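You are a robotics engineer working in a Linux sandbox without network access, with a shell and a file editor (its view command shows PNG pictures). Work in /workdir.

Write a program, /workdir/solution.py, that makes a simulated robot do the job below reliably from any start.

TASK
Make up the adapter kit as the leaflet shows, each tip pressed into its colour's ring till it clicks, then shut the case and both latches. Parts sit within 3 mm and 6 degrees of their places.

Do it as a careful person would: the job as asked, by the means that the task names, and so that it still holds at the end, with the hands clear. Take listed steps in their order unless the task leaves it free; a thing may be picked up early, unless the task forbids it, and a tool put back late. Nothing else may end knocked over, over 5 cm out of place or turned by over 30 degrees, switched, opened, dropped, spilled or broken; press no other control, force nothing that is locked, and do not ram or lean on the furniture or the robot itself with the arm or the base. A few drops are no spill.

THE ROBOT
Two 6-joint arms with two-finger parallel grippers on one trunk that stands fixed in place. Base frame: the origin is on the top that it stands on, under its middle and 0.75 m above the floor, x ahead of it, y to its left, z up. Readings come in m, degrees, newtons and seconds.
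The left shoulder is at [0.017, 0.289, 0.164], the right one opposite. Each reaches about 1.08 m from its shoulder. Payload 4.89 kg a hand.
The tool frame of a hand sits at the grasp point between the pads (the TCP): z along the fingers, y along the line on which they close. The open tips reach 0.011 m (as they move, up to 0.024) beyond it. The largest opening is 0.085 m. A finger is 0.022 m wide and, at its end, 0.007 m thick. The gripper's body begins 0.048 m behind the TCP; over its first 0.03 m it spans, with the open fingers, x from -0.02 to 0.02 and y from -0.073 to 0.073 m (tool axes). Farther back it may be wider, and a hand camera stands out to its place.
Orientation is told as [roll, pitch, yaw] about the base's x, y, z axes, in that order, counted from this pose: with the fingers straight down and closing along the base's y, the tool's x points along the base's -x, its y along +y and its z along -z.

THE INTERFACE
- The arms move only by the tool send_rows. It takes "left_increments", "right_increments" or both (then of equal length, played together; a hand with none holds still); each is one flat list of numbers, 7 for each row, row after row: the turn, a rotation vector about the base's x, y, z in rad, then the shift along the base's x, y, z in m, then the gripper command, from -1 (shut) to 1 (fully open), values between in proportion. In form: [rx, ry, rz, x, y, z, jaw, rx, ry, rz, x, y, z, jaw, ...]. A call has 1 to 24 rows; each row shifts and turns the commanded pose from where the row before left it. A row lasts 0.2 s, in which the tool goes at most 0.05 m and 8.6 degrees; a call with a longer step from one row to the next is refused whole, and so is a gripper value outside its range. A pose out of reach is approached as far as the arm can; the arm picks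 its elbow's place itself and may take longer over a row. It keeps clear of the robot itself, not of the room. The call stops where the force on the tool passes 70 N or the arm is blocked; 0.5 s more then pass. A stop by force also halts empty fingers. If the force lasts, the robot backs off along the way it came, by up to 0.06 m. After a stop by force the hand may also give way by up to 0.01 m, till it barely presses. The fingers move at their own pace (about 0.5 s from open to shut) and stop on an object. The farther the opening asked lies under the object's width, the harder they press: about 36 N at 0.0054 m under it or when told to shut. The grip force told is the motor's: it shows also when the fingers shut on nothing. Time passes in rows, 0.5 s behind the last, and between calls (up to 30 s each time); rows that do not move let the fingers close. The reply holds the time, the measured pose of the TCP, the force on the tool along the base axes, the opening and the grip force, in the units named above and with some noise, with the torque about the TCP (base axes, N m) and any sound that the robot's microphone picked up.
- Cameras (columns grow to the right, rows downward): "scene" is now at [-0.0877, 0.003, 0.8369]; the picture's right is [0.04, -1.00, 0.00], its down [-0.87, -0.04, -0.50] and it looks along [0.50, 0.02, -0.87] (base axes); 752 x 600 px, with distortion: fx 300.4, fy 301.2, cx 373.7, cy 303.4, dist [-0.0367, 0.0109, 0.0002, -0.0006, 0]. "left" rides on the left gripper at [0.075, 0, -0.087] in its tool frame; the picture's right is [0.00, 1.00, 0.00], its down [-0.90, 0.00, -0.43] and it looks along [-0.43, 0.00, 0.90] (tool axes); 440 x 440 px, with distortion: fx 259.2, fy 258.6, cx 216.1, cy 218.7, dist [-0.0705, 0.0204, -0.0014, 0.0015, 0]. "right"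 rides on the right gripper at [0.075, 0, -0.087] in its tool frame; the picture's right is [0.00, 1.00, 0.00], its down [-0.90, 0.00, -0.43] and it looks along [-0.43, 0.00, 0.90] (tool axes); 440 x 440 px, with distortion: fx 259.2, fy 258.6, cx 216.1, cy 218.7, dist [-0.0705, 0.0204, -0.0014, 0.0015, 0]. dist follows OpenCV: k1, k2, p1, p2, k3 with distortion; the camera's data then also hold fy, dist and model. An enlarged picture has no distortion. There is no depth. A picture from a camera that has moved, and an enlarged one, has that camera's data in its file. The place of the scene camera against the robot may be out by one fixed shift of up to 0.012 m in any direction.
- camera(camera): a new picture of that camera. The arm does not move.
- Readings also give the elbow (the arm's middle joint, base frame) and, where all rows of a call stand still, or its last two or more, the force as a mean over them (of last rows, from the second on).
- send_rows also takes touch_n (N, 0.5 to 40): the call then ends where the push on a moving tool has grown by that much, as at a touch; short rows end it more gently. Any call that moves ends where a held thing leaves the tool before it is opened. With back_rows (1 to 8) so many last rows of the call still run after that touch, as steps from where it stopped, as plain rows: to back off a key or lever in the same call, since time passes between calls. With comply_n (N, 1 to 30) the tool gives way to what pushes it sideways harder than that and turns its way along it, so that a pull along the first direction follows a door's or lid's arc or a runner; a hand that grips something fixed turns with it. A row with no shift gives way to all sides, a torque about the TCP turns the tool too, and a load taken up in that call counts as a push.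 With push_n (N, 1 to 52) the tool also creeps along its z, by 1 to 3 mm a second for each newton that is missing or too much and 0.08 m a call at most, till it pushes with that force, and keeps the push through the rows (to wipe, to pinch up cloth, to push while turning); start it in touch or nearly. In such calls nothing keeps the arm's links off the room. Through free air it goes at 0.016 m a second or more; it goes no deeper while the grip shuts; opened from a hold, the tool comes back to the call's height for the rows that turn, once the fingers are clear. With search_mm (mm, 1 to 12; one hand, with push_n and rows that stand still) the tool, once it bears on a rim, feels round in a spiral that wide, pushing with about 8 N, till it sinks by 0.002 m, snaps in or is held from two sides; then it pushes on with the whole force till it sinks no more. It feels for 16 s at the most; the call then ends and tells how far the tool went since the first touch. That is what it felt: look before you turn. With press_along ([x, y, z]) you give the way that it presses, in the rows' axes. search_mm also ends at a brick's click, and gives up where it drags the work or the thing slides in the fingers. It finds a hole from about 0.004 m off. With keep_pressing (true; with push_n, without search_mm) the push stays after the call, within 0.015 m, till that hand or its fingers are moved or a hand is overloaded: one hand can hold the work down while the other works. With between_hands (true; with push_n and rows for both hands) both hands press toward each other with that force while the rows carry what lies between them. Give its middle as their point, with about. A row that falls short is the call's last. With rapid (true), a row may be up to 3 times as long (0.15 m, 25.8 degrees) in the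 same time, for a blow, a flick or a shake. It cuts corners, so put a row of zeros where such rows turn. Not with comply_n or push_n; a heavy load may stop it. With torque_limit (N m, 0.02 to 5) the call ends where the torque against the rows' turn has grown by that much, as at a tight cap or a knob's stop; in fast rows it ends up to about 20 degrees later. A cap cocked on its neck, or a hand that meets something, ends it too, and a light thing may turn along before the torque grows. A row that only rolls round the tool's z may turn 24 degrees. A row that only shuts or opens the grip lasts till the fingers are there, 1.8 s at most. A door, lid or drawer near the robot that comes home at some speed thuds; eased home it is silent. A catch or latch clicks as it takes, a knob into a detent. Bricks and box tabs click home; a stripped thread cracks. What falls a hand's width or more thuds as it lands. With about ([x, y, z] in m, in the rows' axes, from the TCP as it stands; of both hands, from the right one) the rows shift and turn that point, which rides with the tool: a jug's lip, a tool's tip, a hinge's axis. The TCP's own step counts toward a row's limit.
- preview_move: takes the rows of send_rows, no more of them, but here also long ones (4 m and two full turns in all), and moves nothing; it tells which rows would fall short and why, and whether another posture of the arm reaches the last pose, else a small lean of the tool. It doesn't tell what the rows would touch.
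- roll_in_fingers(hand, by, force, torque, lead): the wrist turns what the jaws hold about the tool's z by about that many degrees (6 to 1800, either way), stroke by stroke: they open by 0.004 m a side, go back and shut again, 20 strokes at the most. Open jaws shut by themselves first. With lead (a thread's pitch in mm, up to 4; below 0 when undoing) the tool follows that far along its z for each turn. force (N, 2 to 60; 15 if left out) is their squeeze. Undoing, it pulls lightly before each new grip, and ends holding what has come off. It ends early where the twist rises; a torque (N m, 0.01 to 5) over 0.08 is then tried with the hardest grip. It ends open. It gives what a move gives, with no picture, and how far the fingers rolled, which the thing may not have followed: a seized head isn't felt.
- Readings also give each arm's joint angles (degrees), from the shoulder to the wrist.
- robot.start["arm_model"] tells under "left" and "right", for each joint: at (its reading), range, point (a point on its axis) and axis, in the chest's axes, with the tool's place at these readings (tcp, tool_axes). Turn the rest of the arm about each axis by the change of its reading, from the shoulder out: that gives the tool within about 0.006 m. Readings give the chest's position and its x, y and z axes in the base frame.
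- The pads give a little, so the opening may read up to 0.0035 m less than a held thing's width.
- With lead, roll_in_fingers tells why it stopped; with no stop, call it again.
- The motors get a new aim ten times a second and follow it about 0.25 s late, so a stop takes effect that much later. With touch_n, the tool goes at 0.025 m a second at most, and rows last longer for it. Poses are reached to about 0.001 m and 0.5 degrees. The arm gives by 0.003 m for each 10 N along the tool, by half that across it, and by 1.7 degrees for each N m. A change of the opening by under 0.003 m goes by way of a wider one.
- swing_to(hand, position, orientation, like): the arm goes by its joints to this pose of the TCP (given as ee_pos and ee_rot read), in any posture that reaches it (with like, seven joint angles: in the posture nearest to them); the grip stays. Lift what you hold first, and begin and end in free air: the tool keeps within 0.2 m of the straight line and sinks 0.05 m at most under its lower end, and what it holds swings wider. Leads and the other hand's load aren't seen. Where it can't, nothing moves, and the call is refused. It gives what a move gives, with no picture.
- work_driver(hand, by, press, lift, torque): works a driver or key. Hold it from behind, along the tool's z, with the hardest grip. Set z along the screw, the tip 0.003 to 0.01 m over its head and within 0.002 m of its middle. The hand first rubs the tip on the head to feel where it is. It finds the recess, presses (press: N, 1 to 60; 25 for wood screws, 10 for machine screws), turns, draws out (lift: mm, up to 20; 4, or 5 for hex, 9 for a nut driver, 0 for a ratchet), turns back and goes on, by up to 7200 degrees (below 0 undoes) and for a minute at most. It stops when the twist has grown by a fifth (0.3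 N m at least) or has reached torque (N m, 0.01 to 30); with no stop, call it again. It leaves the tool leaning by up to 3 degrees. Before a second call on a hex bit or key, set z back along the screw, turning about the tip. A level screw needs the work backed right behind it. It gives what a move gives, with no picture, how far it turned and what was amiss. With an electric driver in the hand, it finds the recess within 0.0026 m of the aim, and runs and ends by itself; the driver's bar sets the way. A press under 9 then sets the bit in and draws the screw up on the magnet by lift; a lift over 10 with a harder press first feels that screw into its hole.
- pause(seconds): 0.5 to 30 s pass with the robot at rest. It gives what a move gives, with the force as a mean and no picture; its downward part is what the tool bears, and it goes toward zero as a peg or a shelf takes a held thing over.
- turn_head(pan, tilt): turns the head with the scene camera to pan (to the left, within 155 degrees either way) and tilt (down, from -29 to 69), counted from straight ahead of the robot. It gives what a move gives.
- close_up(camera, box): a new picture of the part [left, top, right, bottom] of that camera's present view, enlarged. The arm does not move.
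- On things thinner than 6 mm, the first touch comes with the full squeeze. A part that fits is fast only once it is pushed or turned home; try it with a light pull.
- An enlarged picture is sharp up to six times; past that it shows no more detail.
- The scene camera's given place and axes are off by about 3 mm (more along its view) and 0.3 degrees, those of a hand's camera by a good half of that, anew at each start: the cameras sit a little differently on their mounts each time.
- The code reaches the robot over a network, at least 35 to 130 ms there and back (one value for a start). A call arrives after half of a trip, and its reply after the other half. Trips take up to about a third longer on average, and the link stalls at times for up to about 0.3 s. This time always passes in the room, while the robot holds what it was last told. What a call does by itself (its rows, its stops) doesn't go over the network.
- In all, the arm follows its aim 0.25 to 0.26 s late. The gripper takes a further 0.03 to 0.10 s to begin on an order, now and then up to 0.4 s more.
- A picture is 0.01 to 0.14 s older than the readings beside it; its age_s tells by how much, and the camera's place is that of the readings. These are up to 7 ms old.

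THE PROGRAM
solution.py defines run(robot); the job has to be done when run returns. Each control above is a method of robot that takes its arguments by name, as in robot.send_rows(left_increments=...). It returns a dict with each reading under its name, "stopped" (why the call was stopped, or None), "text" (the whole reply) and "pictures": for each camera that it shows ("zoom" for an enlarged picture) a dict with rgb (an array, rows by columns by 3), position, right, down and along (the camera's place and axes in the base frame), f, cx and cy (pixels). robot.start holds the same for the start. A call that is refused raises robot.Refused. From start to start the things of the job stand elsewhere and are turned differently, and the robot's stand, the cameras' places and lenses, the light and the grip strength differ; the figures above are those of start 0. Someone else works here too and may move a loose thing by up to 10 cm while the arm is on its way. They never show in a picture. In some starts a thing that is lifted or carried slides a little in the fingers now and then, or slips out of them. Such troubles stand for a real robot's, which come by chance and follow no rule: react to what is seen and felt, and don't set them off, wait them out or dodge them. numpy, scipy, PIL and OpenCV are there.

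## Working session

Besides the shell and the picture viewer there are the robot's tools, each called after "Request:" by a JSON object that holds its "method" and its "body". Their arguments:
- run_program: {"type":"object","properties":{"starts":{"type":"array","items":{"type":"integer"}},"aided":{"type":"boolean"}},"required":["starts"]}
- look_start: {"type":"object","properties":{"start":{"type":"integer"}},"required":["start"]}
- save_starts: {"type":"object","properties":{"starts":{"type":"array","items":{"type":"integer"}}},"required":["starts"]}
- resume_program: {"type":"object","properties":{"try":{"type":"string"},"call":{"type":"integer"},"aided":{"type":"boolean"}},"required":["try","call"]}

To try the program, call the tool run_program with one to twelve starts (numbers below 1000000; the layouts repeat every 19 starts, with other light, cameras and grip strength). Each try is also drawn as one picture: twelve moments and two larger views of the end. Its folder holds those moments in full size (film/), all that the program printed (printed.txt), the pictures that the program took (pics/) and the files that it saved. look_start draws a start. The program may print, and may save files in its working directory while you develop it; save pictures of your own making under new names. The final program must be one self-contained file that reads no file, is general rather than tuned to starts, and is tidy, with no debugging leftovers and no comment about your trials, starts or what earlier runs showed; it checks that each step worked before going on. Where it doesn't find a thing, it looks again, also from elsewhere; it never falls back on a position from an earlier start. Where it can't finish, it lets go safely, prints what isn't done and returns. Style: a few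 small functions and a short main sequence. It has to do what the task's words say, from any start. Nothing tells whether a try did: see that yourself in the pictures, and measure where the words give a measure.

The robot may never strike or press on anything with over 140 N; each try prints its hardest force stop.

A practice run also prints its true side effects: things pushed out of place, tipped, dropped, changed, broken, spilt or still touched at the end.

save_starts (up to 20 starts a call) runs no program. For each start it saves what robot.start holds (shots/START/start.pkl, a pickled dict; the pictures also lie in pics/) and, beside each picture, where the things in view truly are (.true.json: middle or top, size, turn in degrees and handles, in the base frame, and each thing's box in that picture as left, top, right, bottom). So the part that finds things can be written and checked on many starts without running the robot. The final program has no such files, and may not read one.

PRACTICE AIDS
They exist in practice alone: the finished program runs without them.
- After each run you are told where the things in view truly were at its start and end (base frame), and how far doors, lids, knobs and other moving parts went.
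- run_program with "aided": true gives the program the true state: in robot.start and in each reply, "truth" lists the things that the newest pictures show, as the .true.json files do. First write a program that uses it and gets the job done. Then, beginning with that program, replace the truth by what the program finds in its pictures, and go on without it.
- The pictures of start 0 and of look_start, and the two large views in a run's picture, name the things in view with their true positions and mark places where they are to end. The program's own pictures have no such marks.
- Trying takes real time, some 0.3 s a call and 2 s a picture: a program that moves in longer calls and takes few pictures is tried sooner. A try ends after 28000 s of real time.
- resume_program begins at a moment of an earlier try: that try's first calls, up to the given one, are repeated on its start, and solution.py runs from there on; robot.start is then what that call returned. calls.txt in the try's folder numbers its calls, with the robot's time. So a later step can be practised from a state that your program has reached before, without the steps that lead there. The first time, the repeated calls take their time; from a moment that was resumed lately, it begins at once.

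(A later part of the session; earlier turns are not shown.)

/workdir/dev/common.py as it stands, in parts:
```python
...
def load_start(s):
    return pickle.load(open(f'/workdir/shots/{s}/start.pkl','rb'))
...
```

View /workdir/out/o.png

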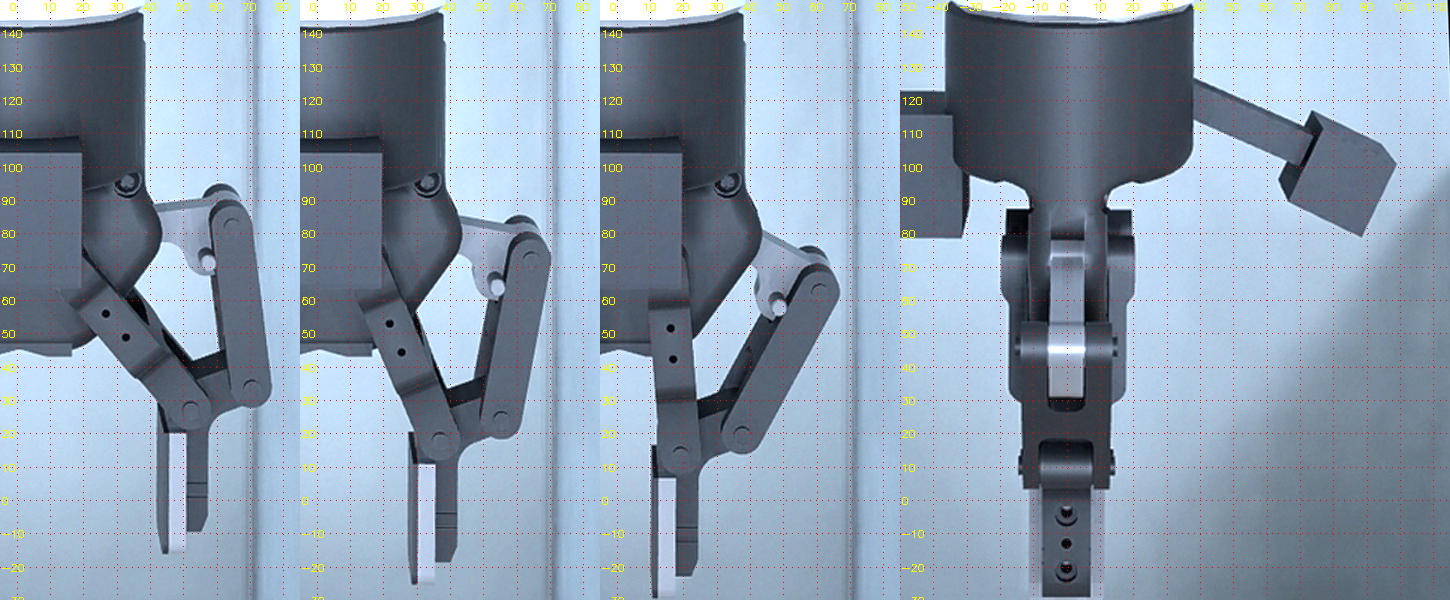

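```bash
cd /workdir
mkdir -p dev/src; cat > dev/src/10_geometry.py <<'E'
"""Pack the universal adapter kit in the leaflet's order, shut the case and latch it.

Lengths are in metres, angles in degrees, poses are 4 x 4 matrices in the base frame.
"""
import itertools

import cv2
import numpy as np
from scipy import ndimage
from scipy.optimize import least_squares
from scipy.spatial.transform import Rotation

MM = 0.001
DOWN = np.diag([-1.0, 1.0, -1.0, 1.0])  # the tool with its fingers straight down


class Trouble(Exception):
    """A step did not work out."""


# ---------------------------------------------------------------- geometry

def shift(x=0.0, y=0.0, z=0.0):
    T = np.eye(4)
    T[:3, 3] = x, y, z
    return T


def turn(axis, angle):
    i, j = {"x": (1, 2), "y": (2, 0), "z": (0, 1)}[axis]
    c, s = np.cos(np.radians(angle)), np.sin(np.radians(angle))
    T = np.eye(4)
    T[i, i], T[i, j], T[j, i], T[j, j] = c, -s, s, c
    return T


def twist(v):
    """The pose given by a shift and a rotation vector."""
    T = shift(*v[:3])
    T[:3, :3] = Rotation.from_rotvec(v[3:]).as_matrix()
    return T


def inverse(T):
    return np.linalg.inv(T)


def apply(T, points):
    return np.asarray(points) @ T[:3, :3].T + T[:3, 3]


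def change(A, B):
    """Shift and rotation vector, in base axes, that lead from pose A to pose B."""
    return np.r_[B[:3, 3] - A[:3, 3], Rotation.from_matrix(B[:3, :3] @ A[:3, :3].T).as_rotvec()]


def changed(T, v):
    out = twist(v)
    out[:3, :3] = out[:3, :3] @ T[:3, :3]
    out[:3, 3] += T[:3, 3]
    return out


def gap(A, B):
    """Distance and angle between two poses."""
    v = change(A, B)
    return np.linalg.norm(v[:3]), np.degrees(np.linalg.norm(v[3:]))


def heading(T):
    return np.degrees(np.arctan2(T[1, 0], T[0, 0]))


def box(x, y, z, frame=np.eye(4)):
    """A box, as (pose, half sizes), from its ranges in mm along the axes of a frame."""
    ranges = np.array([x, y, z]) * MM
    return frame @ shift(*ranges.mean(1)), np.abs(ranges[:, 1] - ranges[:, 0]) / 2


def local(points, boxes):
    """The points in the frame of each box, and the boxes' half sizes."""
    frames = np.array([b[0] for b in boxes])
    return (points[None] - frames[:, None, :3, 3]) @ frames[:, :3, :3], np.array([b[1] for b in boxes])[:, None]


def distances(points, boxes):
    """Distance of each point from the nearest box; below zero inside it."""
    inside, half = local(points, boxes)
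    over = np.abs(inside) - half
    return (np.linalg.norm(np.maximum(over, 0), axis=2) + np.minimum(over.max(2), 0)).min(0)


def hidden(eye, points, boxes):
    """Which points have a box between them and the eye."""
    if not boxes:
        return np.zeros(len(points), bool)
    ends, half = local(points, boxes)
    start, _ = local(eye[None], boxes)
    way = ends - start + 1e-12
    a, b = (-half - start) / way, (half - start) / way
    enter, leave = np.minimum(a, b).max(2), np.maximum(a, b).min(2)
    return ((enter < leave) & (enter < 0.997) & (leave > 0)).any(0)


def skin(boxes, pitch):
    """Points all over the faces of the boxes."""
    out = []
    for frame, half in boxes:
        axes = [np.linspace(-h, h, int(np.ceil(2 * h / pitch)) + 1) for h in half]
        grid = np.stack(np.meshgrid(*axes), -1).reshape(-1, 3)
        out.append(apply(frame, grid[(np.abs(grid) > half - 1e-9).any(1)]))
    return np.vstack(out)


# ---------------------------------------------------------------- the robot's shape

MIRROR = np.diag([1.0, -1.0, 1.0, 1.0])  # the left arm is the mirror image of the right one
BASE = np.array([0.06, -0.42, 0.164])
UPPER, FORE, OFFSET, WRIST, TOOL = 0.425, 0.392, 0.134, 0.1, 0.242
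JOINT_RANGE = np.array([[-168, 168], [-93, 110], [8, 162], [-64, 271], [15, 165], [-172, 172]])
LENS = np.array([0.075, 0.0, -0.087])


def arm_frames(side, joints):
    """The tool's pose and the corners of the arm, from the shoulder outward."""
    pan, lift, bend, pitch, yaw, roll = joints
    T = shift(*BASE) @ turn("z", pan) @ turn("y", lift)
    corners = [BASE, apply(T, [0, 0.138, 0]), apply(T, [0, 0.138, UPPER])]
    for step in (shift(z=UPPER) @ turn("y", bend), shift(z=FORE), turn("y", -pitch) @ shift(y=OFFSET),
                 shift(x=WRIST) @ turn("x", 90 - yaw)):
        T = T @ step
        corners.append(T[:3, 3])
    T = T @ shift(z=-TOOL) @ DOWN @ turn("z", roll)
    return (T, np.array(corners)) if side == "right" else (MIRROR @ T @ MIRROR, apply(MIRROR, corners))


def arm_joints(side, T):
    """The joint angles, elbow up, that put the tool at T; None if there are none."""
    T = T if side == "right" else MIRROR @ T @ MIRROR
    x, z = T[:3, 0], T[:3, 2]
    wrist = T[:3, 3] - TOOL * z - BASE
    if np.hypot(*wrist[:2]) < OFFSET * 1.05:
        return None
    pan = np.arctan2(wrist[1], wrist[0]) - np.arcsin(OFFSET / np.hypot(*wrist[:2]))
    ahead, left = np.array([np.cos(pan), np.sin(pan), 0]), np.array([-np.sin(pan), np.cos(pan), 0])
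    slope = np.arctan2(-z @ ahead, -z[2])
    link = np.cos(slope) * ahead - [0, 0, np.sin(slope)]
    out, up = (wrist - WRIST * link) @ ahead, (wrist - WRIST * link)[2]
    cosine = (out ** 2 + up ** 2 - UPPER ** 2 - FORE ** 2) / (2 * UPPER * FORE)
    if abs(cosine) > 1:
        return None
    bend = np.arccos(cosine)
    lift = np.arctan2(out, up) - np.arctan2(FORE * np.sin(bend), UPPER + FORE * cosine)
    roll = np.arctan2(x @ np.cross(link, z), -x @ link)
    joints = np.degrees([pan, lift, bend, lift + bend - slope, np.arccos(z @ left), roll])
    return joints if ((joints > JOINT_RANGE[:, 0]) & (joints < JOINT_RANGE[:, 1])).all() else None


def fingertip(opening):
    """How far the fingertips reach beyond the TCP."""
    return np.sqrt(0.0575 ** 2 - (opening / 2 - 0.0057) ** 2) - 0.033


def finger_boxes(opening):
    h, end = opening / 2 / MM, fingertip(opening) / MM
    return [box((-wide, wide), (s * h, s * (h + thick)), (end - top, end - foot))
            for s in (-1, 1) for wide, thick, foot, top in ((11, 7.5, 0, 38), (7.5, 13.5, 6, 42), (14, 33, 41, 60))]


def palm_boxes(opening):
    h = opening / 2 / MM
    return [box((-19.5, 19.5), (-64 - h / 4, 64 + h / 4), (-95, -53)),
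            box((-18, 18), (-min(h + 44, 75), min(h + 44, 75)), (-53, fingertip(opening) / MM - 60)),
            box((-36, 36), (-36, 36), (-150, -93)),
            box((64, 98), (-19, 19), (-117, -78)), box((36, 70), (-8, 8), (-127, -100))]
E
cat > dev/build.sh <<'E'
#!/bin/bash
cd /workdir; cat dev/src/*.py > dev/kit.py; cp dev/kit.py solution.py
for t in "$@"; do cat dev/tails/$t.py >> solution.py; done
python3 -m py_compile solution.py
E
chmod +x dev/build.sh; mkdir -p dev/tails; cat > dev/tails/selfcol.py <<'E'

import re, pickle
def run(robot):
    def cur(r,s):
        T=shift(*r[s+'_ee_pos']); T[:3,:3]=Rotation.from_euler('xyz',r[s+'_ee_rot'],degrees=True).as_matrix(); return T@DOWN
    r=robot.send_rows(left_increments=[0,0,0,0,0.0,0.04,1]*4+[0,0,0,-0.005,0.04,0,1]*14,right_increments=[0,0,0,0,0,0.04,1]*4+[0,0,0,0,0.03,0,1]*14)
    T0=cur(r,'right'); rng=np.random.default_rng(0); out=[]
    print(r['right_joint angles'],arm_joints('right',T0),r['left_joint angles'],arm_joints('left',cur(r,'left')))
    while len(out)<260:
        az=rng.uniform(-20,70); Rm=turn('z',rng.uniform(-180,180))@turn('y',rng.choice([0,0,15,-15,30,-30,45,-45]))@DOWN
        z=rng.choice([0.04,0.04,0.1,0.2,0.3])
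        if len(out)%4==3:
            y=rng.uniform(-0.1,0.25); A=shift(0.42,y,z)@Rm; B=shift(0.0,y,z)@Rm
        else:
            d=np.array([np.cos(np.radians(az)),np.sin(np.radians(az))])
            A=shift(*(BASE[:2]+0.47*d),z)@Rm; B=shift(*(BASE[:2]+0.05*d),z)@Rm
        qa=arm_joints('right',A)
        if qa is None or abs(qa[5])>140: continue
        q0=arm_joints('right',T0); path=[T0]+[arm_frames('right',q0+(qa-q0)*t)[0] for t in (0.33,0.66)]+[A,B]
        rows=[]
        for a,b in zip(path,path[1:]):
            v=change(a,b); rows+=[*v[3:],*v[:3],1]
        try: t=robot.preview_move(right_increments=[float(v) for v in rows])['text']
        except robot.Refused as e: t='REF'+str(e)
        out.append((A,B,t))
    pickle.dump(out,open('selfcol.pkl','wb'))
E
dev/build.sh selfcol; cd dev; python3 -c "
from kit import *
from common import load_start
for s in (0,2,8):
  d=load_start(s)
  for side in ('left','right'):
    q=np.delete(d[side+'_joint angles'],2); T,c=arm_frames(side,q); print(T[:3,3]-d[side+'_ee_pos'],gap(T,shift(*T[:3,3])@DOWN)[1],np.abs(arm_joints(side,T)-q).max())
T,c=arm_frames('left',[-26.1,-18.5,125,93.2,51.9,-111]); print(T[:3,3],Rotation.from_matrix((T@DOWN)[:3,:3]).as_euler('xyz',degrees=True),arm_joints('left',T))
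"
```

```text
[-4.78434877e-04 -8.69521270e-05 -8.44994191e-04] 0.10000000000001713 1.4210854715202004e-14
[0.00021577 0.00030953 0.00013251] 1.1191267500951647e-14 1.4210854715202004e-14
[-8.51953098e-05  1.28944659e-04 -1.75880838e-04] 8.624483239421982e-15 1.4210854715202004e-14
[ 3.48546520e-04 -2.36182516e-04  6.76408674e-05] 6.281370841870731e-15 1.4210854715202004e-14
[ 0.00061421  0.00018227 -0.00024515] 1.0776523936216167e-14 1.4210854715202004e-14
[0.00019477 0.00046349 0.00032539] 0.09999999999999663 2.842170943040401e-14
[0.44912327 0.29513511 0.24736806] [ 3.18043447e-02 -4.00192307e+01 -8.03007944e+01] [ -26.1  -18.5  125.    93.2   51.9 -111. ]
```

Request:
{"method": "run_program", "body": {"starts": [14]}}

```text
start 14: the program ran to its end; ended at 31 s after 261 calls; force stops 0; side effects: none; picture: runs/014_start14/film.png
truly, at the start (base frame, m): kit case middle [0.305, 0.1, 0.011], turned -90.0 degrees; white power brick middle [0.358, 0.404, 0.019], turned -89.0 degrees; tied white lead middle [0.289, 0.4, 0.016], turned -92.0 degrees; black car plug middle [0.206, 0.283, 0.012], turned -11.0 degrees; slant pin mains head middle [0.256, -0.108, 0.035], turned -131.0 degrees; round pin mains head middle [0.151, -0.329, 0.03], turned -158.0 degrees; flat pin mains head middle [0.332, -0.304, 0.034], turned -75.0 degrees; three pin mains head middle [0.409, -0.219, 0.027], turned 178.0 degrees; yellow barrel tip middle [0.195, -0.07, 0.017], turned -114.0 degrees; orange barrel tip middle [0.158, -0.254, 0.017], turned 170.0 degrees; purple barrel tip middle [0.394, -0.302, 0.017], turned 37.0 degrees; blue barrel tip middle [0.205, -0.12, 0.023], turned -90.0 degrees; teal barrel tip middle [0.154, -0.057, 0.017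], turned 100.0 degrees; green barrel tip middle [0.158, -0.021, 0.017], turned 154.0 degrees; black barrel tip middle [0.307, -0.361, 0.017], turned 15.0 degrees; kit case lid middle [0.471, 0.1, 0.109], turned to 108.0 degrees (shut 0.0, open 108.0)
truly, at the end (base frame, m): kit case middle [0.305, 0.1, 0.011], turned -90.0 degrees; white power brick middle [0.358, 0.404, 0.019], turned -89.0 degrees; black car plug middle [0.206, 0.283, 0.012], turned -11.0 degrees; slant pin mains head middle [0.256, -0.108, 0.035], turned -131.0 degrees; round pin mains head middle [0.151, -0.329, 0.03], turned -158.0 degrees; flat pin mains head middle [0.332, -0.304, 0.034], turned -75.0 degrees; three pin mains head middle [0.409, -0.219, 0.027], turned 178.0 degrees; white barrel tip middle [0.264, -0.331, 0.006], turned -43.0 degrees; yellow barrel tip middle [0.195, -0.07, 0.017], turned -114.0 degrees; orange barrel tip middle [0.158, -0.254, 0.017], turned 170.0 degrees; red barrel tip middle [0.217, -0.331, 0.017], turned 45.0 degrees; pink barrel tip middle [0.245, -0.411, 0.017], turned 89.0 degrees; purple barrel tip middle [0.394, -0.302, 0.017], turned 37.0 degrees; blue barrel tip middle [0.205, -0.12, 0.023], turned -90.0 degrees; teal barrel tip middle [0.154, -0.057, 0.017], turned 100.0 degrees; green barrel tip middle [0.158, -0.021, 0.017], turned 154.0 degrees
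truly, parts that move: kit case lid turns from 0 (shut) to 108 (open) degrees: 108 at the start, 108 to 108 on the way, 108 at the end
[9.7, -3.3, 0.0, 82.3, 79.0, 90.3, 9.7] [ 9.65094085 -3.30488434 82.29086504 78.93568666 90.29575417  9.65107065] [-40.0, -19.9, 0.0, 96.2, 76.1, 89.7, -40.1] [-40.07153593 -19.93815879  96.20306595  76.14830641  89.70605393
 -40.07209683]
```

```bash
cd /workdir/dev; cat >> src/10_geometry.py <<'E'


def beads(a, b, radius):
    """Spheres (x, y, z, radius) that fill the link from a to b."""
    centres = np.linspace(a, b, int(np.linalg.norm(np.subtract(b, a)) / 0.04) + 2)
    return np.c_[centres, np.full(len(centres), radius)]


def arm_spheres(side, joints):
    """Spheres for the upper arm, for the forearm and for the wrist with the hand."""
    T, (base, shoulder, elbow, knee, wrist1, wrist2, wrist3) = arm_frames(side, joints)
    upper = [beads(base * [1, 1, 0], base, 0.062), beads(base, base + 1.08 * (shoulder - base), 0.062),
             beads(shoulder, elbow, 0.055), beads(elbow, knee, 0.06)]
    hand = [beads(wrist1, wrist2 + 0.1 * (wrist2 - wrist1), 0.043), beads(wrist2, wrist3, 0.043),
            beads(apply(T, [0, 0, -0.255]), apply(T, [0, 0, -0.11]), 0.041),
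            beads(apply(T, [0, -0.055, -0.07]), apply(T, [0, 0.055, -0.07]), 0.022),
            beads(apply(T, [0, -0.05, -0.02]), apply(T, [0, 0.05, -0.02]), 0.022),
            beads(apply(T, [0.04, 0, -0.115]), apply(T, [0.08, 0, -0.097]), 0.025)]
    return np.vstack(upper), beads(knee, wrist1, 0.043), np.vstack(hand)


def spacing(a, b):
    """The narrowest gap between two sets of spheres."""
    return (np.linalg.norm(a[:, None, :3] - b[None, :, :3], axis=2) - a[:, None, 3] - b[None, :, 3]).min()
E
./build.sh; python3 -c "
from kit import *
import pickle,re,glob
out=pickle.load(open(glob.glob('../runs/014*/**/selfcol.pkl',recursive=True)[0],'rb'))
pole=beads([-0.0,0,0],[-0.0,0,0.8],0.03)
from collections import Counter
print(Counter(re.sub(r'[-\d.]+','#',t)[:110] for _,_,t in out).most_common(8))
rows=[]
for A,B,t in out:
    m=re.search(r'row 5 \(row 5: (.*?); short by ([\d.]+) m and ([\d.]+)',t)
    if not m or 'row 4' in t or 'row 3' in t: continue
    d=B[:3,3]-A[:3,3]; T=B.copy(); T[:3,3]-=d/np.linalg.norm(d)*float(m[2])
    q=arm_joints('right',T)
    if q is None: rows.append((9,m[1][:25],T[:3,3].round(2),None)); continue
    u,f,h=arm_spheres('right',q)
    s=[spacing(h,u),spacing(h[9:],f),spacing(np.vstack([f,h]),pole),spacing(f[4:],u)]
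    rows.append((min(s),m[1][:25],T[:3,3].round(2),np.round(s,3),q.round(0),m[3]))
print(len(rows),sum(r[0]==9 for r in rows))
for k in range(4):
    v=sorted(r[0] for r in rows if r[0]<9 and np.argmin(r[3])==k); print(k,len(v),np.round(np.percentile(v,[0,10,50,90,100]),3) if v else '')
rows=[r for r in rows if r[0]<9]; rows.sort(key=lambda r:-r[0])
for r in rows[:10]: print(*r[1:])
print([r[2] for r in rows if np.argmin(r[3])==2][:12])
"
```

```text
[("right hand would fall short: row # (row #: the arm would meet the robot's body; short by # m and # degrees; no", 180), ("right hand would fall short: row # (row #: the arm can't take that pose from this posture; short by # m and # ", 24), ('every row is in reach', 20), ('right hand would fall short: row # (row #: the arm would meet the other arm; short by # m and # degrees; no cl', 18), ('right hand would fall short: row # (row #: joint # at its end (# is at the shoulder); short by # m and # degre', 9), ('right hand would fall short: row # (row #: the arm would meet the other arm; short by # m and # degrees; anoth', 6), ("right hand would fall short: row # (row #: the arm would meet the robot's body; short by # m and # degrees; an", 2), ('right hand would fall short: row #, # (row #: the arm would meet the other arm; short by # m and # degrees; an', 1)]
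0 0
0 0 
1 0 
2 0 
3 0 
[]
```

```bash
cd /workdir; ls; ls dev dev/src dev/tails runs; cat dev/build.sh; cat dev/src/10_geometry.py
```

```text
__pycache__
dev
out
pics
runs
shots
solution.py
start0
dev:
ba.py
build.sh
cal7.npy
common.py
kit.py
lib0.py
sheet.py
src
tails

dev/src:
10_geometry.py

dev/tails:
selfcol.py

runs:
002_start1
003_start0
004_start3
005_start3
006_start3
007_start6
008_start11
009_start14
010_start14
011_start14
012_start14
013_start14
014_start14
#!/bin/bash
cd /workdir; cat dev/src/*.py > dev/kit.py; cp dev/kit.py solution.py
for t in "$@"; do cat dev/tails/$t.py >> solution.py; done
python3 -m py_compile solution.py
"""Pack the universal adapter kit in the leaflet's order, shut the case and latch it.

Lengths are in metres, angles in degrees, poses are 4 x 4 matrices in the base frame.
"""
import itertools

import cv2
import numpy as np
from scipy import ndimage
from scipy.optimize import least_squares
from scipy.spatial.transform import Rotation

MM = 0.001
DOWN = np.diag([-1.0, 1.0, -1.0, 1.0])  # the tool with its fingers straight down


class Trouble(Exception):
    """A step did not work out."""


# ---------------------------------------------------------------- geometry

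def shift(x=0.0, y=0.0, z=0.0):
    T = np.eye(4)
    T[:3, 3] = x, y, z
    return T


def turn(axis, angle):
    i, j = {"x": (1, 2), "y": (2, 0), "z": (0, 1)}[axis]
    c, s = np.cos(np.radians(angle)), np.sin(np.radians(angle))
    T = np.eye(4)
    T[i, i], T[i, j], T[j, i], T[j, j] = c, -s, s, c
    return T


def twist(v):
    """The pose given by a shift and a rotation vector."""
    T = shift(*v[:3])
    T[:3, :3] = Rotation.from_rotvec(v[3:]).as_matrix()
    return T


def inverse(T):
    return np.linalg.inv(T)


def apply(T, points):
    return np.asarray(points) @ T[:3, :3].T + T[:3, 3]


def change(A, B):
    """Shift and rotation vector, in base axes, that lead from pose A to pose B."""
    return np.r_[B[:3, 3] - A[:3, 3], Rotation.from_matrix(B[:3, :3] @ A[:3, :3].T).as_rotvec()]


def changed(T, v):
    out = twist(v)
    out[:3, :3] = out[:3, :3] @ T[:3, :3]
    out[:3, 3] += T[:3, 3]
    return out


def gap(A, B):
    """Distance and angle between two poses."""
    v = change(A, B)
    return np.linalg.norm(v[:3]), np.degrees(np.linalg.norm(v[3:]))


def heading(T):
    return np.degrees(np.arctan2(T[1, 0], T[0, 0]))


def box(x, y, z, frame=np.eye(4)):
    """A box, as (pose, half sizes), from its ranges in mm along the axes of a frame."""
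    ranges = np.array([x, y, z]) * MM
    return frame @ shift(*ranges.mean(1)), np.abs(ranges[:, 1] - ranges[:, 0]) / 2


def local(points, boxes):
    """The points in the frame of each box, and the boxes' half sizes."""
    frames = np.array([b[0] for b in boxes])
    return (points[None] - frames[:, None, :3, 3]) @ frames[:, :3, :3], np.array([b[1] for b in boxes])[:, None]


def distances(points, boxes):
    """Distance of each point from the nearest box; below zero inside it."""
    inside, half = local(points, boxes)
    over = np.abs(inside) - half
    return (np.linalg.norm(np.maximum(over, 0), axis=2) + np.minimum(over.max(2), 0)).min(0)


def hidden(eye, points, boxes):
    """Which points have a box between them and the eye."""
    if not boxes:
        return np.zeros(len(points), bool)
    ends, half = local(points, boxes)
    start, _ = local(eye[None], boxes)
    way = ends - start + 1e-12
    a, b = (-half - start) / way, (half - start) / way
    enter, leave = np.minimum(a, b).max(2), np.maximum(a, b).min(2)
    return ((enter < leave) & (enter < 0.997) & (leave > 0)).any(0)


def skin(boxes, pitch):
    """Points all over the faces of the boxes."""
    out = []
    for frame, half in boxes:
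        axes = [np.linspace(-h, h, int(np.ceil(2 * h / pitch)) + 1) for h in half]
        grid = np.stack(np.meshgrid(*axes), -1).reshape(-1, 3)
        out.append(apply(frame, grid[(np.abs(grid) > half - 1e-9).any(1)]))
    return np.vstack(out)


# ---------------------------------------------------------------- the robot's shape

MIRROR = np.diag([1.0, -1.0, 1.0, 1.0])  # the left arm is the mirror image of the right one
BASE = np.array([0.06, -0.42, 0.164])
UPPER, FORE, OFFSET, WRIST, TOOL = 0.425, 0.392, 0.134, 0.1, 0.242
JOINT_RANGE = np.array([[-168, 168], [-93, 110], [8, 162], [-64, 271], [15, 165], [-172, 172]])
LENS = np.array([0.075, 0.0, -0.087])


def arm_frames(side, joints):
    """The tool's pose and the corners of the arm, from the shoulder outward."""
    pan, lift, bend, pitch, yaw, roll = joints
    T = shift(*BASE) @ turn("z", pan) @ turn("y", lift)
    corners = [BASE, apply(T, [0, 0.138, 0]), apply(T, [0, 0.138, UPPER])]
    for step in (shift(z=UPPER) @ turn("y", bend), shift(z=FORE), turn("y", -pitch) @ shift(y=OFFSET),
                 shift(x=WRIST) @ turn("x", 90 - yaw)):
        T = T @ step
        corners.append(T[:3, 3])
    T = T @ shift(z=-TOOL) @ DOWN @ turn("z", roll)
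    return (T, np.array(corners)) if side == "right" else (MIRROR @ T @ MIRROR, apply(MIRROR, corners))


def arm_joints(side, T):
    """The joint angles, elbow up, that put the tool at T; None if there are none."""
    T = T if side == "right" else MIRROR @ T @ MIRROR
    x, z = T[:3, 0], T[:3, 2]
    wrist = T[:3, 3] - TOOL * z - BASE
    if np.hypot(*wrist[:2]) < OFFSET * 1.05:
        return None
    pan = np.arctan2(wrist[1], wrist[0]) - np.arcsin(OFFSET / np.hypot(*wrist[:2]))
    ahead, left = np.array([np.cos(pan), np.sin(pan), 0]), np.array([-np.sin(pan), np.cos(pan), 0])
    slope = np.arctan2(-z @ ahead, -z[2])
    link = np.cos(slope) * ahead - [0, 0, np.sin(slope)]
    out, up = (wrist - WRIST * link) @ ahead, (wrist - WRIST * link)[2]
    cosine = (out ** 2 + up ** 2 - UPPER ** 2 - FORE ** 2) / (2 * UPPER * FORE)
    if abs(cosine) > 1:
        return None
    bend = np.arccos(cosine)
    lift = np.arctan2(out, up) - np.arctan2(FORE * np.sin(bend), UPPER + FORE * cosine)
    roll = np.arctan2(x @ np.cross(link, z), -x @ link)
    joints = np.degrees([pan, lift, bend, lift + bend - slope, np.arccos(z @ left), roll])
    return joints if ((joints > JOINT_RANGE[:, 0]) & (joints < JOINT_RANGE[:, 1])).all() else None


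def fingertip(opening):
    """How far the fingertips reach beyond the TCP."""
    return np.sqrt(0.0575 ** 2 - (opening / 2 - 0.0057) ** 2) - 0.033


def finger_boxes(opening):
    h, end = opening / 2 / MM, fingertip(opening) / MM
    return [box((-wide, wide), (s * h, s * (h + thick)), (end - top, end - foot))
            for s in (-1, 1) for wide, thick, foot, top in ((11, 7.5, 0, 38), (7.5, 13.5, 6, 42), (14, 33, 41, 60))]


def palm_boxes(opening):
    h = opening / 2 / MM
    return [box((-19.5, 19.5), (-64 - h / 4, 64 + h / 4), (-95, -53)),
            box((-18, 18), (-min(h + 44, 75), min(h + 44, 75)), (-53, fingertip(opening) / MM - 60)),
            box((-36, 36), (-36, 36), (-150, -93)),
            box((64, 98), (-19, 19), (-117, -78)), box((36, 70), (-8, 8), (-127, -100))]


def beads(a, b, radius):
    """Spheres (x, y, z, radius) that fill the link from a to b."""
    centres = np.linspace(a, b, int(np.linalg.norm(np.subtract(b, a)) / 0.04) + 2)
    return np.c_[centres, np.full(len(centres), radius)]


def arm_spheres(side, joints):
    """Spheres for the upper arm, for the forearm and for the wrist with the hand."""
    T, (base, shoulder, elbow, knee, wrist1, wrist2, wrist3) = arm_frames(side, joints)
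    upper = [beads(base * [1, 1, 0], base, 0.062), beads(base, base + 1.08 * (shoulder - base), 0.062),
             beads(shoulder, elbow, 0.055), beads(elbow, knee, 0.06)]
    hand = [beads(wrist1, wrist2 + 0.1 * (wrist2 - wrist1), 0.043), beads(wrist2, wrist3, 0.043),
            beads(apply(T, [0, 0, -0.255]), apply(T, [0, 0, -0.11]), 0.041),
            beads(apply(T, [0, -0.055, -0.07]), apply(T, [0, 0.055, -0.07]), 0.022),
            beads(apply(T, [0, -0.05, -0.02]), apply(T, [0, 0.05, -0.02]), 0.022),
            beads(apply(T, [0.04, 0, -0.115]), apply(T, [0.08, 0, -0.097]), 0.025)]
    return np.vstack(upper), beads(knee, wrist1, 0.043), np.vstack(hand)


def spacing(a, b):
    """The narrowest gap between two sets of spheres."""
    return (np.linalg.norm(a[:, None, :3] - b[None, :, :3], axis=2) - a[:, None, 3] - b[None, :, 3]).min()
```

```bash
cd /workdir; cat dev/common.py; cat dev/lib0.py; cat dev/tails/selfcol.py; cat dev/sheet.py
```

```text
import numpy as np, cv2, pickle, json, glob, os
def load_start(s):
    return pickle.load(open(f'/workdir/shots/{s}/start.pkl','rb'))
def truth(s):
    t={}
    for c in ['scene','left','right']:
        for x in json.load(open(f'/workdir/shots/{s}/pics/000_{c}.true.json'))['things']: t[x['name']]=x
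    return t
def load_pic(path):
    p=json.load(open(path.replace('.png','.json')))
    for k in ['position','right','down','along','dist']:
        if k in p: p[k]=np.array(p[k])
    p['rgb']=cv2.imread(path)[:,:,::-1].copy()
    return p
def project(p,P):
    P=np.asarray(P,float)-p['position']
    z=P@p['along']; x=P@p['right']/z; y=P@p['down']/z
    if p.get('dist') is not None:
        k1,k2,p1,p2,k3=p['dist']; r2=x*x+y*y; g=1+k1*r2+k2*r2*r2+k3*r2**3
        x,y=x*g+2*p1*x*y+p2*(r2+2*x*x), y*g+p1*(r2+2*y*y)+2*p2*x*y
    return np.stack([p['f']*x+p['cx'],p.get('fy',p['f'])*y+p['cy']],-1)-0.5
def ortho(p,x0,x1,y0,y1,res,z=0):
    xs=np.arange(x1,x0,-res); ys=np.arange(y1,y0,-res)
    X,Y=np.meshgrid(xs,ys,indexing='ij')
    uv=project(p,np.stack([X,Y,np.full_like(X,z)],-1)).astype(np.float32)
    return cv2.remap(p['rgb'],uv[...,0],uv[...,1],cv2.INTER_CUBIC)
def save(name,rgb): cv2.imwrite('/workdir/out/'+name,np.ascontiguousarray(rgb[:,:,::-1]))
def tile(ims,cols):
    h=max(i.shape[0] for i in ims); w=max(i.shape[1] for i in ims)
    rows=-(-len(ims)//cols); o=np.zeros((rows*h,cols*w,3),np.uint8)
    for k,i in enumerate(ims): o[k//cols*h:k//cols*h+i.shape[0],k%cols*w:k%cols*w+i.shape[1]]=i
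    return o
from scipy.spatial.transform import Rotation as Rot
def fix(p,x):
    A=np.stack([p['right'],p['down'],p['along']],1); q=dict(p)
    q['position']=p['position']+A@x[:3]; B=A@Rot.from_rotvec(x[3:6]).as_matrix()
    q['right'],q['down'],q['along']=B.T; return q
def runpic(r,i): return load_pic(glob.glob(f'/workdir/runs/{r:03d}_*/pics/{i:03d}_*.png')[0])
def plane(p,o,ex,ey,x0,x1,y0,y1,res,gain=1.5,grid=10,lines=True):
    "view on plane o+X ex+Y ey (mm) with a grid"
    xs=np.arange(x0,x1,res); ys=np.arange(y1,y0,-res); X,Y=np.meshgrid(xs,ys)
    P=np.array(o)+X[...,None]*np.array(ex)/1000+Y[...,None]*np.array(ey)/1000
    uv=project(p,P).astype(np.float32)
    im=cv2.remap(p['rgb'],uv[...,0],uv[...,1],cv2.INTER_CUBIC)
    if not grid: return im
    im=np.clip(im*gain,0,255).astype(np.uint8).copy()
    for k in range(int(np.ceil(x0/grid))*grid,int(x1),grid):
        u=int(round((k-x0)/res)); im[::(6 if lines else 9999),u:u+1]=(255,0,0); cv2.putText(im,str(k),(u-8,10),0,0.35,(255,255,0),1)
    for k in range(int(np.ceil(y0/grid))*grid,int(y1),grid):
        v=int(round((y1-k)/res)); im[v:v+1,::(6 if lines else 9999)]=(255,0,0); cv2.putText(im,str(k),(1,v+4),0,0.35,(255,255,0),1)
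    return im
import numpy as np, cv2, time, pickle
from scipy.spatial.transform import Rotation as Rot
R0=np.diag([-1.,1,-1])
def rpy(r,p,y): return Rot.from_euler('xyz',[r,p,y],degrees=True).as_matrix()@R0
class Hand:
    def __init__(s,robot,name): s.robot=robot; s.name=name; s.jaw=1.0; s.take(robot.start)
    def take(s,r):
        s.r=r; s.p=np.array(r[s.name+'_ee_pos']); s.R=rpy(*r[s.name+'_ee_rot']); s.F=np.array(r[s.name+'_wrist_force']); s.q=np.array(r[s.name+'_joint angles']); s.w=r[s.name+'_opening']; return r
    def rows(s,rows,**k):
        return s.take(s.robot.send_rows(**{s.name+'_increments':[float(v) for r in rows for v in r]},**k))
    def go(s,p=None,R=None,jaw=None,step=0.045,**k):
        p=s.p if p is None else np.array(p,float); R=s.R if R is None else R
        if jaw is not None: s.jaw=jaw
        rv=Rot.from_matrix(R@s.R.T).as_rotvec(); d=p-s.p
        n=int(max(1,np.ceil(np.linalg.norm(d)/step),np.ceil(np.linalg.norm(rv)/0.14)))
        rows=[[*(rv/n),*(d/n),s.jaw]]*n
        for i in range(0,n,24):
            r=s.rows(rows[i:i+24],**k)
            if r['stopped']: print('STOP',r['stopped']); break
        return r
    def opening(s,w): return s.go(jaw=float(np.clip(w/0.085*2-1,-1,1)))
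    def show(s,t=''): print(t,s.name,'t',s.r['time'],s.p,s.r[s.name+'_ee_rot'],'F',s.F,'T',s.r[s.name+'_torque'],'w',s.w,'g',s.r[s.name+'_grasp_force'],'q',s.q,s.r['stopped'],[l for l in s.r['text'].split('\n') if not l.startswith(('left_','right_','chest','head','time'))])
def project(p,P):
    P=np.asarray(P,float)-p['position']
    z=P@p['along']; x=P@p['right']/z; y=P@p['down']/z
    if p.get('dist') is not None:
        k1,k2,p1,p2,k3=p['dist']; r2=x*x+y*y; g=1+k1*r2+k2*r2*r2+k3*r2**3
        x,y=x*g+2*p1*x*y+p2*(r2+2*x*x), y*g+p1*(r2+2*y*y)+2*p2*x*y
    return np.stack([p['f']*x+p['cx'],p.get('fy',p['f'])*y+p['cy']],-1)
CAM=np.array([0.075,0,-0.087])
def look(h,P,dist,pitch=25.5,yaw=0,roll=0,off=8,via=True):
    R=Rot.from_euler('z',yaw,degrees=True).as_matrix()@rpy(roll,pitch,0)
    a=np.radians(25.5+0)-np.radians(off)
    d=R@np.array([-np.sin(a),0,np.cos(a)])
    p=np.array(P)-d*dist-R@CAM
    h.go(p,R); h.take(h.robot.pause(seconds=0.5)); h.show('look')
    h.pic=h.robot.camera(camera=h.name)['pictures'][h.name]
    return h.pic
def zoom(robot,name,pic,P,half):
    uv=project(pic,P); z=(np.array(P)-pic['position'])@pic['along']; s=half/z*pic['f']
    H,W=pic['rgb'].shape[:2]
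    b=[max(0,uv[0]-s),max(0,uv[1]-s),min(W,uv[0]+s),min(H,uv[1]+s)]
    return robot.close_up(camera=name,box=[int(round(v)) for v in b])['pictures']['zoom']

import re, pickle
def run(robot):
    def cur(r,s):
        T=shift(*r[s+'_ee_pos']); T[:3,:3]=Rotation.from_euler('xyz',r[s+'_ee_rot'],degrees=True).as_matrix(); return T@DOWN
    r=robot.send_rows(left_increments=[0,0,0,0,0.0,0.04,1]*4+[0,0,0,-0.005,0.04,0,1]*14,right_increments=[0,0,0,0,0,0.04,1]*4+[0,0,0,0,0.03,0,1]*14)
    T0=cur(r,'right'); rng=np.random.default_rng(0); out=[]
    print(r['right_joint angles'],arm_joints('right',T0),r['left_joint angles'],arm_joints('left',cur(r,'left')))
    while len(out)<260:
        az=rng.uniform(-20,70); Rm=turn('z',rng.uniform(-180,180))@turn('y',rng.choice([0,0,15,-15,30,-30,45,-45]))@DOWN
        z=rng.choice([0.04,0.04,0.1,0.2,0.3])
        if len(out)%4==3:
            y=rng.uniform(-0.1,0.25); A=shift(0.42,y,z)@Rm; B=shift(0.0,y,z)@Rm
        else:
            d=np.array([np.cos(np.radians(az)),np.sin(np.radians(az))])
            A=shift(*(BASE[:2]+0.47*d),z)@Rm; B=shift(*(BASE[:2]+0.05*d),z)@Rm
        qa=arm_joints('right',A)
        if qa is None or abs(qa[5])>140: continue
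        q0=arm_joints('right',T0); path=[T0]+[arm_frames('right',q0+(qa-q0)*t)[0] for t in (0.33,0.66)]+[A,B]
        rows=[]
        for a,b in zip(path,path[1:]):
            v=change(a,b); rows+=[*v[3:],*v[:3],1]
        try: t=robot.preview_move(right_increments=[float(v) for v in rows])['text']
        except robot.Refused as e: t='REF'+str(e)
        out.append((A,B,t))
    pickle.dump(out,open('selfcol.pkl','wb'))
import sys
from common import *
# usage: sheet.py run cols gain idx...
run=glob.glob(f'/workdir/runs/{int(sys.argv[1]):03d}_*')[0]; cols=int(sys.argv[2]); gain=float(sys.argv[3])
ims=[]
idx=[]
for a in sys.argv[4:]:
    if '-' in a: u,v=a.split('-'); idx+=range(int(u),int(v)+1)
    else: idx.append(int(a))
for i in idx:
    for f in sorted(glob.glob(f'{run}/pics/{i:03d}_*.png')):
        im=np.clip(cv2.imread(f)[:,:,::-1]*gain,0,255).astype(np.uint8).copy()
        cv2.putText(im,str(i),(3,16),0,0.55,(255,0,255),2); ims.append(im)
save('sheet.png',tile(ims,cols))
```

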